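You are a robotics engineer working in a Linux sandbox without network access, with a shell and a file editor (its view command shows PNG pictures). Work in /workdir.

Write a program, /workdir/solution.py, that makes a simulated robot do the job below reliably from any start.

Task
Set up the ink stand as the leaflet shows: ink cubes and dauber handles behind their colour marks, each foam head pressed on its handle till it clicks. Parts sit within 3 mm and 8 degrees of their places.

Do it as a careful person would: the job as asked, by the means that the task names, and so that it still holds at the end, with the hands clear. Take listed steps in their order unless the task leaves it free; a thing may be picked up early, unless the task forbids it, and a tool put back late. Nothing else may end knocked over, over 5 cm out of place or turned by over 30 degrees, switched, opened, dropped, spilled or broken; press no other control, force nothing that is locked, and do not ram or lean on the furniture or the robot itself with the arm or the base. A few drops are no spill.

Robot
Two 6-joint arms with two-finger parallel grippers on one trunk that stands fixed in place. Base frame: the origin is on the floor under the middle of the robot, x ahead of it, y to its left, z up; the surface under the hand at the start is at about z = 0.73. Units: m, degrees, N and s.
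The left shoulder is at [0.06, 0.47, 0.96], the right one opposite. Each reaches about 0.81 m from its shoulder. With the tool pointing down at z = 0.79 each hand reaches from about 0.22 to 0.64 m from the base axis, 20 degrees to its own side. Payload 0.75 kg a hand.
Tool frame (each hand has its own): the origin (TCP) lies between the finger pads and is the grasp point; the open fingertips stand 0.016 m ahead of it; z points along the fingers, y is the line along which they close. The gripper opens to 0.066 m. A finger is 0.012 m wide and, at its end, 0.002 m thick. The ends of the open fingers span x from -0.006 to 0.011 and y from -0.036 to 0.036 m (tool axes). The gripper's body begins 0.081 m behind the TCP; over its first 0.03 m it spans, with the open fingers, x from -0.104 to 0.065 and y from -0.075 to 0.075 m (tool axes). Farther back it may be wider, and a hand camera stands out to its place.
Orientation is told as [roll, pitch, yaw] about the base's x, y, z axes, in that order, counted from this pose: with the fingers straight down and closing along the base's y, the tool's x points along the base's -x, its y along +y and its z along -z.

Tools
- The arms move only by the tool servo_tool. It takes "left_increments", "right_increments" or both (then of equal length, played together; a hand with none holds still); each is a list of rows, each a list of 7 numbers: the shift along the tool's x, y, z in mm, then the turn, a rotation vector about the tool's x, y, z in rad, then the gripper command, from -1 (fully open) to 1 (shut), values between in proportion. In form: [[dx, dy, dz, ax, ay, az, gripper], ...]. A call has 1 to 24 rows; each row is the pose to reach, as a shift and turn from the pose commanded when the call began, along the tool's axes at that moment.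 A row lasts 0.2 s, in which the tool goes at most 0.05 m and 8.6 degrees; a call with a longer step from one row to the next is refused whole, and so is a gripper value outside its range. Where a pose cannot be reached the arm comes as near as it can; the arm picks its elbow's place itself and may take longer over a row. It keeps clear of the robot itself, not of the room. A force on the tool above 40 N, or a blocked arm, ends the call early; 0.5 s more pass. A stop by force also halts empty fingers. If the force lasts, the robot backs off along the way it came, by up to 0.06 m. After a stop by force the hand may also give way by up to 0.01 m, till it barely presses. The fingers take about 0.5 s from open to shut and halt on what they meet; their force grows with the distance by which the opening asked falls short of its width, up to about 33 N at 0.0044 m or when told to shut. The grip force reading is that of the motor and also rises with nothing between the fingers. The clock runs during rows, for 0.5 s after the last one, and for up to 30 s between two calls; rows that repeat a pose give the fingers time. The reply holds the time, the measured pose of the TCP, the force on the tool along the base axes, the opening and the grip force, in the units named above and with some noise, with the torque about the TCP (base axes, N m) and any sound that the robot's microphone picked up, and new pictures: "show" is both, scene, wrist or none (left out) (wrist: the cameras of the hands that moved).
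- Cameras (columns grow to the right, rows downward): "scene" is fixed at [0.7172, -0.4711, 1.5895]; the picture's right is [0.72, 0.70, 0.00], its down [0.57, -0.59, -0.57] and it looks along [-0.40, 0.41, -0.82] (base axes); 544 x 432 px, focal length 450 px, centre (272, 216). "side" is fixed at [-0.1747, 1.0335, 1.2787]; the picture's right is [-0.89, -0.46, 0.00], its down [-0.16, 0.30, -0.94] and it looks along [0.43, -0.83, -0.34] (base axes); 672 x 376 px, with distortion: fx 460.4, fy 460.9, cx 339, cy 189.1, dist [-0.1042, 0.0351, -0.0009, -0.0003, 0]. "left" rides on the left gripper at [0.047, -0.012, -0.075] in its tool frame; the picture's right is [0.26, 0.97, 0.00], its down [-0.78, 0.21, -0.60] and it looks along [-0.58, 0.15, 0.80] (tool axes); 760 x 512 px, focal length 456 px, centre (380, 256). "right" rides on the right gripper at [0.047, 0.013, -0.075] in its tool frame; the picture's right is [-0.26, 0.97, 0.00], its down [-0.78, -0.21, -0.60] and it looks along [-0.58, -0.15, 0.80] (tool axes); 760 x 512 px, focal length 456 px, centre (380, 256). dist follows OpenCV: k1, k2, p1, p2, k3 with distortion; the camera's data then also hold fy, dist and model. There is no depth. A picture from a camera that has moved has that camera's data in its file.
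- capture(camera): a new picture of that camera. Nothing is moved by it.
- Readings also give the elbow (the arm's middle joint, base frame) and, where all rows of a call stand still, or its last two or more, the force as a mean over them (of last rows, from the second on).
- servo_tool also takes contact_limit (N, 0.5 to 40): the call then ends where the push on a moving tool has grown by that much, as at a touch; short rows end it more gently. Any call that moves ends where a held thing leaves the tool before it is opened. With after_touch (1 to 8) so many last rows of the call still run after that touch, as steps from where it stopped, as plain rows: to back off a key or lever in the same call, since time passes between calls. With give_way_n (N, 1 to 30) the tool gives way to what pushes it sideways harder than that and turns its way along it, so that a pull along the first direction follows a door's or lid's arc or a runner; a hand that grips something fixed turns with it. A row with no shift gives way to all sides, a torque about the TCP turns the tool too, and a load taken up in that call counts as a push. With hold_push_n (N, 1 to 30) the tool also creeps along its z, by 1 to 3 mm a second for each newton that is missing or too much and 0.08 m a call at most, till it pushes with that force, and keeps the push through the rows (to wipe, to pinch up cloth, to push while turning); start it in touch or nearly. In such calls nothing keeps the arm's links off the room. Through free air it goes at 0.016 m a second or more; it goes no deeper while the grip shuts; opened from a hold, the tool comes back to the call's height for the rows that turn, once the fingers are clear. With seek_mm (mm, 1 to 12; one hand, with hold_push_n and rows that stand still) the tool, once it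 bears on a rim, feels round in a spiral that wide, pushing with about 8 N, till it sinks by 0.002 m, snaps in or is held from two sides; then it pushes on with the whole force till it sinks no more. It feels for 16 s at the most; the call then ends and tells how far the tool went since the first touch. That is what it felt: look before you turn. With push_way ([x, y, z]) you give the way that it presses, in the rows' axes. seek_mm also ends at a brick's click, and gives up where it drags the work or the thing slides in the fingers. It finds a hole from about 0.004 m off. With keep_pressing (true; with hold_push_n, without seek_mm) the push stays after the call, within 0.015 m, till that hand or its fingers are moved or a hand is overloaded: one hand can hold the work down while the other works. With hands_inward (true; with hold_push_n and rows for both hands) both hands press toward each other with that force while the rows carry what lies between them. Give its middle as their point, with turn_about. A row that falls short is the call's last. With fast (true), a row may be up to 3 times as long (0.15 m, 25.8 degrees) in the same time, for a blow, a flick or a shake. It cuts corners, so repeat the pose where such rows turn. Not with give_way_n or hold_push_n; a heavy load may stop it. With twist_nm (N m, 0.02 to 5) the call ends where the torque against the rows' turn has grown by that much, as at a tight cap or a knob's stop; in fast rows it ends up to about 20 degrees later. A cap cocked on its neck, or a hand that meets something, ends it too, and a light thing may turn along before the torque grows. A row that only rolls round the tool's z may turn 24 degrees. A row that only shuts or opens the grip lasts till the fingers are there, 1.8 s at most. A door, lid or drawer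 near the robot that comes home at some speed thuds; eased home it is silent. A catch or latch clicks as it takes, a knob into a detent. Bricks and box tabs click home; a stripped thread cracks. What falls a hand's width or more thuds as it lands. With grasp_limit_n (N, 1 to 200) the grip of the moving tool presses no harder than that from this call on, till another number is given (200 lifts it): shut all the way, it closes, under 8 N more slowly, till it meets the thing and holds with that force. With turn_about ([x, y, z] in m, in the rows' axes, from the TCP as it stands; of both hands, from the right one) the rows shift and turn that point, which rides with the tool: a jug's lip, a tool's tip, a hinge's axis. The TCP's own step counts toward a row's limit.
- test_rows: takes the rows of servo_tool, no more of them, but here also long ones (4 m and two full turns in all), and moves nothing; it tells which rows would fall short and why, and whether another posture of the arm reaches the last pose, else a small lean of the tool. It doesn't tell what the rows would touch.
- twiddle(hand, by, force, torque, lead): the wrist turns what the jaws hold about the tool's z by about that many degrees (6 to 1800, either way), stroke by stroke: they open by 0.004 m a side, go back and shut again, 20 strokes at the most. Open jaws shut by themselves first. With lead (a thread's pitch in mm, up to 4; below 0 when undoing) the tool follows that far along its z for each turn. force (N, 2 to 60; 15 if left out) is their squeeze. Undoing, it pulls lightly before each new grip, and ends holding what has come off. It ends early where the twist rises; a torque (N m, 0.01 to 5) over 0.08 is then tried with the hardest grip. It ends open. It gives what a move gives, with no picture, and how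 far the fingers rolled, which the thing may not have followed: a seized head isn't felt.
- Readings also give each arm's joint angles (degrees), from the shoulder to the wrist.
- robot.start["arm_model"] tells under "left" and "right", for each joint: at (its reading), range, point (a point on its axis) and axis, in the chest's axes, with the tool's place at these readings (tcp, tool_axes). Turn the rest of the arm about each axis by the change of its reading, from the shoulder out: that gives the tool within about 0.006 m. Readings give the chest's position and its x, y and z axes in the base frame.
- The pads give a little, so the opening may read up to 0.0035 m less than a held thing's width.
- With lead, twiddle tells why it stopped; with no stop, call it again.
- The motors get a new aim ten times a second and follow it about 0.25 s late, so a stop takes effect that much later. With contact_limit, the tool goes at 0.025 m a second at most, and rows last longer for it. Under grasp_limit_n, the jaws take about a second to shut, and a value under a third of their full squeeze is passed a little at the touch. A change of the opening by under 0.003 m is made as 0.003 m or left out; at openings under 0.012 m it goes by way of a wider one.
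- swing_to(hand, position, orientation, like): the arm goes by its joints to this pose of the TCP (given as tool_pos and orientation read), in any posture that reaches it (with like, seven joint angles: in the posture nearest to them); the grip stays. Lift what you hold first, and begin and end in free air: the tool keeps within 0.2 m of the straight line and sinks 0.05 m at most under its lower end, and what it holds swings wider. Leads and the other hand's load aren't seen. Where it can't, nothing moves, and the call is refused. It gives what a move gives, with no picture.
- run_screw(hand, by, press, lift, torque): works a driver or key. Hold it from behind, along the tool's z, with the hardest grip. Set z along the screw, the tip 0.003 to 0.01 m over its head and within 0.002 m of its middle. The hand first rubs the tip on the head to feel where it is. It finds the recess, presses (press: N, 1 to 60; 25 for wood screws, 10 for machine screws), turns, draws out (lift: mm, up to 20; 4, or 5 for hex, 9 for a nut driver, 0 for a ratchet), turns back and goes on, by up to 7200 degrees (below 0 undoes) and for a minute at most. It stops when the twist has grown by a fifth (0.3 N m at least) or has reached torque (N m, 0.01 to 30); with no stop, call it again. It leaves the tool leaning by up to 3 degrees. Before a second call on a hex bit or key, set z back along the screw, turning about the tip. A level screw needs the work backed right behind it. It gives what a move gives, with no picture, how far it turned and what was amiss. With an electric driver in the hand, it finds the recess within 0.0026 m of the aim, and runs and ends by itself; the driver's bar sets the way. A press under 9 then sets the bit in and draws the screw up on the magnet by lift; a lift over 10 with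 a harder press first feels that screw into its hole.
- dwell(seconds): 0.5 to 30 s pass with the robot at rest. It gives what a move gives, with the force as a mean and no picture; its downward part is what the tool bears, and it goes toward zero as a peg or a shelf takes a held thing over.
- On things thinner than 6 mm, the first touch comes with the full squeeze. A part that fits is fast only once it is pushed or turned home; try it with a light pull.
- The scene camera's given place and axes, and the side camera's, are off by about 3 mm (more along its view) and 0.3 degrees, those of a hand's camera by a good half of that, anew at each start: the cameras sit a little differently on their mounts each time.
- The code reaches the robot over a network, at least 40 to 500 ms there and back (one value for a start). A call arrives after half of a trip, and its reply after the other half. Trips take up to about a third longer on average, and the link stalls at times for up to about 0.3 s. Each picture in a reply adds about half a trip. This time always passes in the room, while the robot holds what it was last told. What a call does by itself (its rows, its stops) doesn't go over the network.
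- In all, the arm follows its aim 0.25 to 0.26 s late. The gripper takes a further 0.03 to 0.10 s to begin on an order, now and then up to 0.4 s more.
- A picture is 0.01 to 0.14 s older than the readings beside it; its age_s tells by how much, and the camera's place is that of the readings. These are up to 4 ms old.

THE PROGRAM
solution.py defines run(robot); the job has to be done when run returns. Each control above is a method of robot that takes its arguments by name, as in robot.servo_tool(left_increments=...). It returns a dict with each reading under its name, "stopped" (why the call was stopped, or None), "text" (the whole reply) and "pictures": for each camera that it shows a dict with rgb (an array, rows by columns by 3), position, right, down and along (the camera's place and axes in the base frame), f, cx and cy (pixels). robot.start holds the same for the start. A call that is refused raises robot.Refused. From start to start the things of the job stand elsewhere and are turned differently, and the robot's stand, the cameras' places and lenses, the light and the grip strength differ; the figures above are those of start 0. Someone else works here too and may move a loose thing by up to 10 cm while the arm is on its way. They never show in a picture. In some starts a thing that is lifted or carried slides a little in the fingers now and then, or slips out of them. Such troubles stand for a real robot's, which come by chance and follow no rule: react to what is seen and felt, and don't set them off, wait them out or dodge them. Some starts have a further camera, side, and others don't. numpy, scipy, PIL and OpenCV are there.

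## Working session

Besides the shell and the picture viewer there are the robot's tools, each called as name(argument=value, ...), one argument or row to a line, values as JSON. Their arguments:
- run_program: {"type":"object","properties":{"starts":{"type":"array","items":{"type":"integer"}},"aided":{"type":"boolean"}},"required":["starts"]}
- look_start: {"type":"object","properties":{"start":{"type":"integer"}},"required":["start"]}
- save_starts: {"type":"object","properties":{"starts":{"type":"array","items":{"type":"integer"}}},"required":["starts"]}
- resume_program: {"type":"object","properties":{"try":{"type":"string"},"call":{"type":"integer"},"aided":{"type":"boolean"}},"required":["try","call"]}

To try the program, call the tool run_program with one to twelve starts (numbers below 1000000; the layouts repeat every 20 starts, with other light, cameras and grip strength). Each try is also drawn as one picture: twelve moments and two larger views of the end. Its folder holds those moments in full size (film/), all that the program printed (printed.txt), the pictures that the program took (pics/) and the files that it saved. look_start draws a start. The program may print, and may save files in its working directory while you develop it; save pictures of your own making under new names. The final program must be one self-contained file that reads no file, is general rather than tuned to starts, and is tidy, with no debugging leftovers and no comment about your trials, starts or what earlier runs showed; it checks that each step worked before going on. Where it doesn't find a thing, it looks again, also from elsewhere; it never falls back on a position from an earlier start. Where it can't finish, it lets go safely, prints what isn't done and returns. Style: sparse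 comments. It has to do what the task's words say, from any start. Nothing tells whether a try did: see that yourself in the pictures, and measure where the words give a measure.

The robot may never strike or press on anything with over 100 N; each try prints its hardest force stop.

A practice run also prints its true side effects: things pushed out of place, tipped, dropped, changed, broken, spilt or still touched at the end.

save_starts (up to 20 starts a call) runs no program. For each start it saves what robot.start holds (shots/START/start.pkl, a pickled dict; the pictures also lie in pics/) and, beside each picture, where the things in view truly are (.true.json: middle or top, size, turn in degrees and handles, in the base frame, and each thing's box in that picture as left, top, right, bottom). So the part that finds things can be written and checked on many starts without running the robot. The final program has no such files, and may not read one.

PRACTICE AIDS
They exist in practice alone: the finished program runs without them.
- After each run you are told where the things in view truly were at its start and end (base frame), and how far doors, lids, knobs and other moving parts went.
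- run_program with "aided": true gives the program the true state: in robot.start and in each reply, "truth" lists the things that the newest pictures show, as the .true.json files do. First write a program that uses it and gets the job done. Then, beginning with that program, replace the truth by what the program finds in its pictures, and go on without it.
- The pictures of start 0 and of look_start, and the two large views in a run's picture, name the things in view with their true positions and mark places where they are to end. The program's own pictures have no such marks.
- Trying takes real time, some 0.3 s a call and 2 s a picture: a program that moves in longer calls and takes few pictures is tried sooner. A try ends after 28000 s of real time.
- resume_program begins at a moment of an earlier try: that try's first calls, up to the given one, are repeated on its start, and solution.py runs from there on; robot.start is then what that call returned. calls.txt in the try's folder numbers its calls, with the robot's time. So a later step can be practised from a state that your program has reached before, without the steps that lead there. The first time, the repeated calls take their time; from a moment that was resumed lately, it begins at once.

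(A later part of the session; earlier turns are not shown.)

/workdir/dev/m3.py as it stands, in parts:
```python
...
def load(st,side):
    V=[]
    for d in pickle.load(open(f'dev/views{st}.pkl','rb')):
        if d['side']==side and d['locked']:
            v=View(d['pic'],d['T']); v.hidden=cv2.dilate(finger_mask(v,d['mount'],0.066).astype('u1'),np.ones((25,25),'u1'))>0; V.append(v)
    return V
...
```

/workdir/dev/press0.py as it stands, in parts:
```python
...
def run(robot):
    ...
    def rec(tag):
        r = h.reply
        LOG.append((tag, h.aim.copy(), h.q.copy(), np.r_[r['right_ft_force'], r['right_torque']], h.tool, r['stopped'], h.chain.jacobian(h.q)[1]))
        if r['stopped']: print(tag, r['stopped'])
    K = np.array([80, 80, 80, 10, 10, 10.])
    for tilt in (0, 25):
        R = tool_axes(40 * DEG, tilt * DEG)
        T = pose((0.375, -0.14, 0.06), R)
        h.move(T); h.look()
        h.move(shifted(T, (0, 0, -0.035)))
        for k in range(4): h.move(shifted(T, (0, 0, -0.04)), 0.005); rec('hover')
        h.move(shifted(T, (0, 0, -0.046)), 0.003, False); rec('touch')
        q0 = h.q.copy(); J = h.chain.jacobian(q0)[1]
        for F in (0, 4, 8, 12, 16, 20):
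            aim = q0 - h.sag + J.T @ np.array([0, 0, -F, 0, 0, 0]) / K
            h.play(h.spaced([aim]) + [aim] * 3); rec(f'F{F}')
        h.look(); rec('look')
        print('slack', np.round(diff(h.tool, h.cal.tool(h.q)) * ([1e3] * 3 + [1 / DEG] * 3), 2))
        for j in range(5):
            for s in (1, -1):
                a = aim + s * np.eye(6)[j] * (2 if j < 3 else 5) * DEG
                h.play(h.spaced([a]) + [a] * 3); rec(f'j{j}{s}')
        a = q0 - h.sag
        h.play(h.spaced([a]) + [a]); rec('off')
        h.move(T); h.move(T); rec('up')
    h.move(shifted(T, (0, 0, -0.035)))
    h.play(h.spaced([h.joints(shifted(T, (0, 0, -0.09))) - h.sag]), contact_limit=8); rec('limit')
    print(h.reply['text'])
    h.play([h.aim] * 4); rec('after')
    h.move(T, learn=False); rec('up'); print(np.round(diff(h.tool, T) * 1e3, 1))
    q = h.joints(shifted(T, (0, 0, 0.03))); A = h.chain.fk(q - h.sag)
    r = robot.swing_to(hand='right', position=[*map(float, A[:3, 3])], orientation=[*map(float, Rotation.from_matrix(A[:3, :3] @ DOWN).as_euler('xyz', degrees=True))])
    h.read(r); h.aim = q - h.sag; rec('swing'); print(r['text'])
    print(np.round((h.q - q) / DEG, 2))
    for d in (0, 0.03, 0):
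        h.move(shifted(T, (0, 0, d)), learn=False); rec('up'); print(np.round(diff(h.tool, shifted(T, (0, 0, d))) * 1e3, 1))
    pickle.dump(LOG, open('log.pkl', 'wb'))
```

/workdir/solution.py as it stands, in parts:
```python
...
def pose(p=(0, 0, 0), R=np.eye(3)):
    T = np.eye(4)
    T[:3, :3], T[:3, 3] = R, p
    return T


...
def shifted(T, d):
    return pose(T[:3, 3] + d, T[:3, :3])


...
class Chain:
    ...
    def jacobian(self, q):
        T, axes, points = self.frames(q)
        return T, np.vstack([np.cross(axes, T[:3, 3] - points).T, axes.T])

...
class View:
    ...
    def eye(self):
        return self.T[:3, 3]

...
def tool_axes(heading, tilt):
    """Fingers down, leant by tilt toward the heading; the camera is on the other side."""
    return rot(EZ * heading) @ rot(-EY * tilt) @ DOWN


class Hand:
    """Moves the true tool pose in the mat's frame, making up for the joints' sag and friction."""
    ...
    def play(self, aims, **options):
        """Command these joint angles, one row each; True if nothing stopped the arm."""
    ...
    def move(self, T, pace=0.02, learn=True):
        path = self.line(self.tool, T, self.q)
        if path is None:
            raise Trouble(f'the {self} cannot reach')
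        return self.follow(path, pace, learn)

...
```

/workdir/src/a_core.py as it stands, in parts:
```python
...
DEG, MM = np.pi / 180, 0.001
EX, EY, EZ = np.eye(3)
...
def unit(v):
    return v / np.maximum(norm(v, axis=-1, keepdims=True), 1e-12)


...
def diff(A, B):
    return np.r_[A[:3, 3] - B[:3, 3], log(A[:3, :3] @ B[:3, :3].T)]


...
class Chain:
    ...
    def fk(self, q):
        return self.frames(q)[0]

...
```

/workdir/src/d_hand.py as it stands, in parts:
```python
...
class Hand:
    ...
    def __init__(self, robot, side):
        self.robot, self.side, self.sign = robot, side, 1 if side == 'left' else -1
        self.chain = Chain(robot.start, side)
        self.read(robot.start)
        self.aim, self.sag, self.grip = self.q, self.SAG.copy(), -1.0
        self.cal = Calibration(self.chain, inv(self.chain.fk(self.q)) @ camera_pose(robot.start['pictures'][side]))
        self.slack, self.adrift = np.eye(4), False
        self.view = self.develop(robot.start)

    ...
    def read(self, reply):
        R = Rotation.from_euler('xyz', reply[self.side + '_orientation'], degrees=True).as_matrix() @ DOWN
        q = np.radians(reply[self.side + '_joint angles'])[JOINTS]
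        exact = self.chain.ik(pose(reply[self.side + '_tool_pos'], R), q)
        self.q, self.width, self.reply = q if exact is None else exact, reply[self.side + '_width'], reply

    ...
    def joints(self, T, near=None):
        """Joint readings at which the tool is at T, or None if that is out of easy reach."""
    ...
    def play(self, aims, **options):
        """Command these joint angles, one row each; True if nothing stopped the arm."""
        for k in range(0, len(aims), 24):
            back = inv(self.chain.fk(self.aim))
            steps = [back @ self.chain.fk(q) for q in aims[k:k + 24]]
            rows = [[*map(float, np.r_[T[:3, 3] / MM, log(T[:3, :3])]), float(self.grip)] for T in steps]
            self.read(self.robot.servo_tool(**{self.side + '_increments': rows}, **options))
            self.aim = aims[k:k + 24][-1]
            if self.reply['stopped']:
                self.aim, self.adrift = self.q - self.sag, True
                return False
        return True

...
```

```bash
cd /workdir && python - <<'EOF'
s=open('src/d_hand.py').read()
s=s.replace("self.aim, self.adrift = self.q - self.sag, True","self.aim = self.q")
s=s.replace("self.slack, self.adrift = np.eye(4), False","self.slack = np.eye(4)")
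open('src/d_hand.py','w').write(s)
s=open('dev/press0.py').read()
s=s.replace("        if r['stopped']: print(tag, r['stopped'])","        pickle.dump(LOG, open('log.pkl', 'wb'))\n        if r['stopped']: print(tag, r['stopped'][:70])")
s=s.replace("(0, 4, 8, 12, 16, 20)","(0, 2, 4, 6, 8)").replace("(2 if j < 3 else 5)","(1.2 if j < 3 else 2.5)")
i=s.index("    q = h.joints(shifted(T, (0, 0, 0.03)))")
s=s[:i]
open('dev/press0.py','w').write(s)
EOF
cat src/*.py dev/press0.py > solution.py
```

```text
(no output)
```

run_program(
  starts=[0],
)

```text
start 0: the program crashed; ended at 61 s after 39 calls; force stops 1, the hardest at 48 N; side effects: none; picture: runs/009_start0/film.png
truly, at the start (base frame, m): ink stand base middle [0.48, -0.02, 0.765], turned -90.0 degrees; dauber rail middle [0.324, -0.023, 0.745], turned -114.0 degrees; ink cube middle [0.329, 0.256, 0.75], turned -83.0 degrees; dauber handle middle [0.432, 0.188, 0.775], turned -90.0 degrees; ink cube middle [0.524, 0.319, 0.75], turned -83.0 degrees; dauber handle middle [0.53, 0.256, 0.775], turned -90.0 degrees; ink cube middle [0.339, 0.321, 0.75], turned -95.0 degrees; dauber handle middle [0.343, 0.189, 0.775], turned -90.0 degrees; ink cube middle [0.429, -0.298, 0.75], turned -82.0 degrees; dauber handle middle [0.521, -0.362, 0.775], turned -90.0 degrees; ink cube middle [0.531, -0.295, 0.75], turned -103.0 degrees; dauber handle middle [0.336, -0.292, 0.775], turned -90.0 degrees; ink cube middle [0.338, -0.359, 0.75], turned -95.0 degrees; dauber handle middle [0.429, -0.359, 0.775], turned -90.0 degrees; foam head middle [0.531, 0.187, 0.751], turned -90.0 degrees; foam head middle [0.424, 0.255, 0.751], turned -90.0 degrees
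truly, at the end (base frame, m): ink stand base middle [0.48, -0.02, 0.765], turned -90.0 degrees; dauber rail middle [0.324, -0.023, 0.745], turned -114.0 degrees; ink cube middle [0.329, 0.256, 0.75], turned -83.0 degrees; dauber handle middle [0.432, 0.188, 0.775], turned -90.0 degrees; ink cube middle [0.524, 0.319, 0.75], turned -83.0 degrees; dauber handle middle [0.53, 0.256, 0.775], turned -90.0 degrees; ink cube middle [0.339, 0.321, 0.75], turned -95.0 degrees; dauber handle middle [0.343, 0.188, 0.775], turned -90.0 degrees; ink cube middle [0.429, -0.298, 0.75], turned -82.0 degrees; dauber handle middle [0.521, -0.362, 0.775], turned -90.0 degrees; ink cube middle [0.531, -0.295, 0.75], turned -103.0 degrees; dauber handle middle [0.336, -0.292, 0.775], turned -90.0 degrees; ink cube middle [0.338, -0.359, 0.75], turned -95.0 degrees; dauber handle middle [0.429, -0.359, 0.775], turned -90.0 degrees; foam head middle [0.531, 0.187, 0.751], turned -90.0 degrees; foam head middle [0.424, 0.255, 0.751], turned -90.0 degrees
True 5
slack [-0.07  0.02 -0.12  0.06 -0.07  0.03]
j4-1 stopped in row 3 (right hand): the force on the tool passed its limit 
Traceback (most recent call last):
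  File "solution.py", line 883, in run
    h.move(shifted(T, (0, 0, -0.035)))
    ~~~~~~^^^^^^^^^^^^^^^^^^^^^^^^^^^^
  File "solution.py", line 844, in move
    raise Trouble(f'the {self} cannot reach')
<run_path>.Trouble: the right hand cannot reach
```

```bash
cd /workdir && cat > dev/p1.py <<'EOF'
exec(open('dev/lib.py').read())
L=pickle.load(open(sys.argv[1],'rb'))
np.set_printoptions(precision=2)
for tag,aim,q,w,T,st,J in L:
    print(f'{tag:6s}',np.round((aim-q)/DEG,1),np.round(J.T@w,1),np.round(w[:3]),np.round((T[:3,3]-(0.375,-0.14,0))*1e3,1), 'STOP' if st else '')
EOF
python dev/p1.py runs/009_start0/log.pkl
```

```text
hover  [ 0.2  0.3  0.1  0.4 -0.8 -0.3] [ 0.1  0.2  3.1 -0.1  2.3 -0. ] [-7. -7.  4.] [ 0.3  1.1 20.5] 
hover  [-0.2 -1.3  0.7  0.6 -0.5 -0.5] [ 0.1  0.9 -3.5  0.1 -2.7 -0.1] [ 9.  9. -8.] [-0.5  0.4 19.2] 
hover  [-0.2 -1.3  0.3  0.2 -0.3 -0. ] [-0.3  2.3 -0.2 -0.2 -1.2 -0. ] [ 3.  2. -8.] [-1.2 -0.1 19.4] 
hover  [ 0.  -1.2  0.2  0.  -0.4 -0.1] [-0.5  1.3 -2.2 -0.1 -1.7  0. ] [ 8.  6. -7.] [ 1.1  0.1 20.6] 
touch  [ 0.2  0.7 -0.   0.5 -0.7 -0.2] [ 0.2 -2.1  2.5 -0.1  2.7 -0.1] [-8. -8. 10.] [ 1.5  0.7 17.1] 
F0     [ 0.  -0.4  0.3  0.2 -0.3 -0.1] [ 0.1 -0.5 -1.6  0.1 -0.7 -0. ] [ 4.  4. -0.] [ 1.6  0.8 17.2] 
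F2     [ 0.   0.2  0.6  0.1 -0.2 -0. ] [ 0.3 -3.1 -1.7  0.1 -0.1 -0. ] [0. 1. 6.] [ 1.8  0.8 17.1] 
F4     [ 0.   0.9  0.9 -0.  -0.2 -0. ] [ 0.8 -4.7 -3.1  0.3 -0.4 -0.1] [1. 3. 9.] [ 1.8  0.8 17.1] 
F6     [ 0.   1.6  1.2 -0.1 -0.2 -0. ] [ 0.3 -8.  -5.   0.1 -0.5 -0.1] [ 2.  3. 16.] [ 1.8  0.7 17.1] 
F8     [-0.1  2.3  1.5  0.2 -0.1 -0.4] [  0.5 -11.3  -6.7   0.1  -0.7  -0.1] [ 2.  4. 23.] [ 1.8  0.7 17.1] 
look   [-0.1  2.3  1.5  0.2 -0.1 -0.4] [  0.3 -11.4  -6.3   0.1  -0.4  -0.1] [ 2.  2. 24.] [ 1.6  0.7 17.1] 
j01    [ 1.   2.3  1.4  0.4  0.  -0.4] [ -0.8 -12.3  -8.6  -0.1  -1.4  -0.1] [ 8.  5. 24.] [ 1.4  0.7 17.2] 
j0-1   [-1.2  2.3  1.5 -0.1 -0.1 -0.5] [  1.2 -12.8  -9.    0.7  -1.5  -0. ] [ 6.  9. 24.] [ 1.8  0.5 17.1] 
j11    [ 0.   3.5  1.4 -0.1  0.1 -0.2] [  0.1 -16.6  -8.5   0.2   0.1  -0.1] [ 2.  2. 36.] [ 1.8  0.5 17.1] 
j1-1   [-0.   1.2  1.2 -0.1  0.2 -0.1] [ 0.5 -7.4 -6.4  0.2 -1.6 -0.1] [ 6.  8. 12.] [ 1.5  0.6 17.2] 
j21    [-0.   2.5  2.2 -0.1  0.6 -0.1] [  0.2 -12.8  -9.5   0.1  -2.2  -0.1] [ 8.  8. 23.] [ 1.5  0.3 17.2] 
j2-1   [-0.   2.1  0.7 -0.1 -0.7 -0.1] [ 0.5 -8.  -0.8  0.2  2.  -0. ] [-8. -7. 22.] [ 1.6  0.6 17. ] 
j31    [ 0.6  2.2  1.6  0.8 -0.4  0.1] [ -0.7 -13.3  -9.   -0.2  -1.3  -0.2] [ 8.  5. 26.] [ 1.8  0.1 16.9] 
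j3-1   [-0.8  2.2  1.6 -0.5 -0.4 -0.4] [  1.2 -11.2  -6.2   0.6  -0.4   0. ] [ 0.  4. 23.] [ 1.1  0.9 17.2] 
j41    [-0.1  2.1  1.7  0.2  0.5 -0.1] [ 0.9 -9.4 -4.9  0.2 -0.5 -0.2] [-1.  2. 19.] [-2.2 -3.3 16.9] 
j4-1   [0. 0. 0. 0. 0. 0.] [-0.4 -1.  -1.8 -0.2 -0.9 -0.1] [4. 2. 0.] [ 1.2 -2.6 17. ] STOP
off    [-0.1 -0.2 -0.1 -0.1 -0.3 -0.1] [ 0.1  0.4  0.1 -0.1  0.  -0.1] [ 0.  0. -1.] [-1.4 -0.  17.2] 
up     [-0.1  0.6 -0.8 -0.5 -0.   0.1] [ 0.1  0.   2.6 -0.1  1.9 -0. ] [-6. -6.  3.] [-2.6 -0.8 59.6] 
```

```bash
cd /workdir && cat > dev/noise0.py <<'EOF'

import pickle
def run(robot):
    hands = [Hand(robot, s) for s in ('left', 'right')]
    h = hands[1]; LOG = []
    def rec(tag):
        r = h.reply
        LOG.append((tag, h.aim.copy(), h.q.copy(), np.r_[r['right_ft_force'], r['right_torque']], h.tool, r['stopped'], h.chain.jacobian(h.q)[1], r['clock']))
    T = pose((0.48, -0.2, 0.17), tool_axes(10 * DEG, 5 * DEG))
    for k in range(4): h.move(shifted(T, (0, 0, 0.01 * (k % 2)))); rec('go')
    a = h.q - h.sag
    h.play([a] * 3); rec('centre')
    for k in range(8): h.play([a]); rec('still')
    for amp in (0.02, 0.2, 2):
        for k in range(10): h.play([a + np.eye(6)[5] * amp * DEG * (k % 2 - .5)]); rec(f'roll{amp}')
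    for step, n in ((0.05, 40), (0.2, 16)):
        for s in (1, -1):
            for k in range(n):
                a = a + s * step * DEG * np.array([1, 1, -1, 1, 1, 1]); h.play([a]); rec(f'r{s * step}')
    pickle.dump(LOG, open('log.pkl', 'wb'))
EOF
cat src/*.py dev/noise0.py > solution.py
```

```text
(no output)
```

run_program(
  starts=[6],
)

```text
start 6: the program ran to its end; ended at 143 s after 155 calls; force stops 0; side effects: none; picture: runs/010_start6/film.png
truly, at the start (base frame, m): ink stand base middle [0.48, -0.02, 0.765], turned -90.0 degrees; dauber rail middle [0.345, -0.02, 0.745], turned -90.0 degrees; ink cube middle [0.329, 0.256, 0.75], turned -83.0 degrees; dauber handle middle [0.432, 0.188, 0.775], turned -90.0 degrees; ink cube middle [0.524, 0.319, 0.75], turned -83.0 degrees; dauber handle middle [0.53, 0.256, 0.775], turned -90.0 degrees; ink cube middle [0.339, 0.321, 0.75], turned -95.0 degrees; dauber handle middle [0.343, 0.189, 0.775], turned -90.0 degrees; ink cube middle [0.429, -0.298, 0.75], turned -82.0 degrees; dauber handle middle [0.521, -0.362, 0.775], turned -90.0 degrees; ink cube middle [0.531, -0.295, 0.75], turned -103.0 degrees; dauber handle middle [0.336, -0.292, 0.775], turned -90.0 degrees; ink cube middle [0.338, -0.359, 0.75], turned -95.0 degrees; dauber handle middle [0.429, -0.359, 0.775], turned -90.0 degrees; foam head middle [0.531, 0.187, 0.751], turned -90.0 degrees; foam head middle [0.424, 0.255, 0.751], turned -90.0 degrees
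truly, at the end (base frame, m): ink stand base middle [0.48, -0.02, 0.765], turned -90.0 degrees; dauber rail middle [0.345, -0.02, 0.745], turned -90.0 degrees; ink cube middle [0.329, 0.256, 0.75], turned -83.0 degrees; dauber handle middle [0.432, 0.188, 0.775], turned -90.0 degrees; ink cube middle [0.524, 0.319, 0.75], turned -83.0 degrees; dauber handle middle [0.53, 0.256, 0.775], turned -90.0 degrees; ink cube middle [0.339, 0.321, 0.75], turned -95.0 degrees; dauber handle middle [0.343, 0.189, 0.775], turned -90.0 degrees; ink cube middle [0.429, -0.298, 0.75], turned -82.0 degrees; dauber handle middle [0.521, -0.362, 0.775], turned -90.0 degrees; ink cube middle [0.531, -0.295, 0.75], turned -103.0 degrees; dauber handle middle [0.336, -0.292, 0.775], turned -90.0 degrees; ink cube middle [0.338, -0.359, 0.75], turned -95.0 degrees; dauber handle middle [0.429, -0.359, 0.775], turned -90.0 degrees; foam head middle [0.531, 0.187, 0.751], turned -90.0 degrees; foam head middle [0.424, 0.255, 0.751], turned -90.0 degrees
```

```bash
cd /workdir && cat > dev/plot.py <<'EOF'
def plot(series,name='v/a.png',w=1500,h=200):
    ims=[]
    for title,ys in series:
        im=np.full((h,w,3),255,'u1'); lo=min(np.min(y) for y in ys); hi=max(np.max(y) for y in ys)+1e-9
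        for y,c in zip(ys,((200,0,0),(0,0,220),(0,150,0),(0,0,0))):
            P=np.c_[np.linspace(60,w-10,len(y)),h-8-(np.array(y)-lo)/(hi-lo)*(h-16)].astype('i4')
            cv2.polylines(im,[P],False,c,1,cv2.LINE_AA)
            for p in P: cv2.circle(im,tuple(p),2,c,-1)
        cv2.putText(im,'%.2f'%hi,(0,14),0,0.45,(0,0,0)); cv2.putText(im,'%.2f'%lo,(0,h-4),0,0.45,(0,0,0)); cv2.putText(im,title,(0,h//2),0,0.5,(0,0,0)); im[-1]=0
        ims.append(im)
    cv2.imwrite('/workdir/'+name,np.vstack(ims))
EOF
cat > dev/p2.py <<'EOF'
exec(open('dev/lib.py').read()); exec(open('dev/plot.py').read())
L=pickle.load(open(sys.argv[1],'rb'))[4:]
A=np.array([l[1] for l in L])/DEG; Q=np.array([l[2] for l in L])/DEG
plot([(f'j{j}',[A[:,j]-Q[0,j],Q[:,j]-Q[0,j]]) for j in range(6)]+[('F',list(np.array([l[3][:3] for l in L]).T))],h=170)
EOF
python dev/p2.py runs/010_start6/log.pkl
```

```text
(no output)
```

View /workdir/v/a.png

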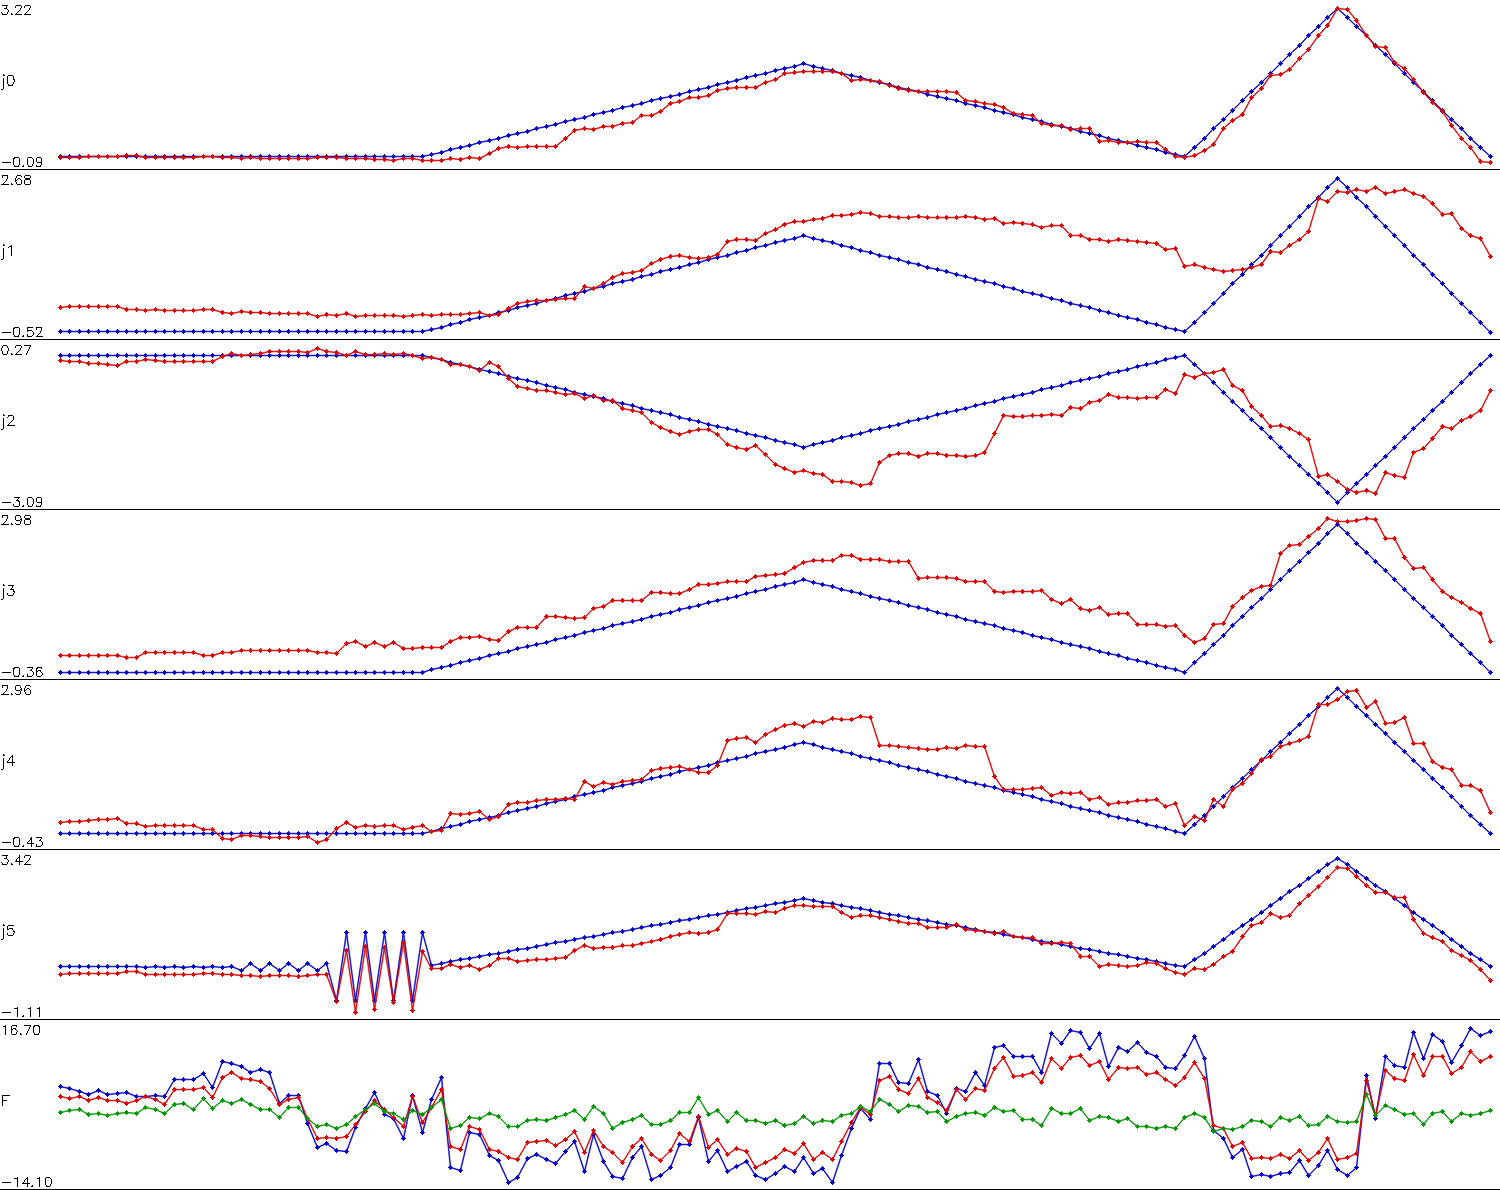

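```bash
cd /workdir && cat > dev/p3.py <<'EOF'
exec(open('dev/lib.py').read()); exec(open('dev/plot.py').read())
L=pickle.load(open(sys.argv[1],'rb'))[4:]
start=pickle.load(open('shots/6/start.pkl','rb')); ch=Chain(start,'right')
print(L[0][2]/DEG)
E=np.array([diff(ch.fk(l[2]),ch.fk(l[1])) for l in L])
d=unit((ch.fk(L[0][2])[:3,3]-ch.shoulder)*(1,1,0)); R=np.array([d,np.cross(EZ,d),EZ])
P=E[:,:3]@R.T*1e3; W=E[:,3:]@R.T/DEG; F=np.array([l[3][:3] for l in L])@R.T; M=np.array([l[3][3:] for l in L])@R.T
plot([('rad',[P[:,0]]),('tan',[P[:,1]]),('z',[P[:,2]]),('rot',list(W.T)),('F',list(F.T)),('M',list(M.T))],h=170)
print(np.diff(P,axis=0)[40:118].std(0), np.diff(P,axis=0)[118:].std(0))
EOF
python dev/p3.py runs/010_start6/log.pkl
```

```text
[33.534 27.841 76.876 -2.055 69.856 24.08 ]
[0.305 0.498 0.52 ] [0.55  0.818 1.08 ]
```

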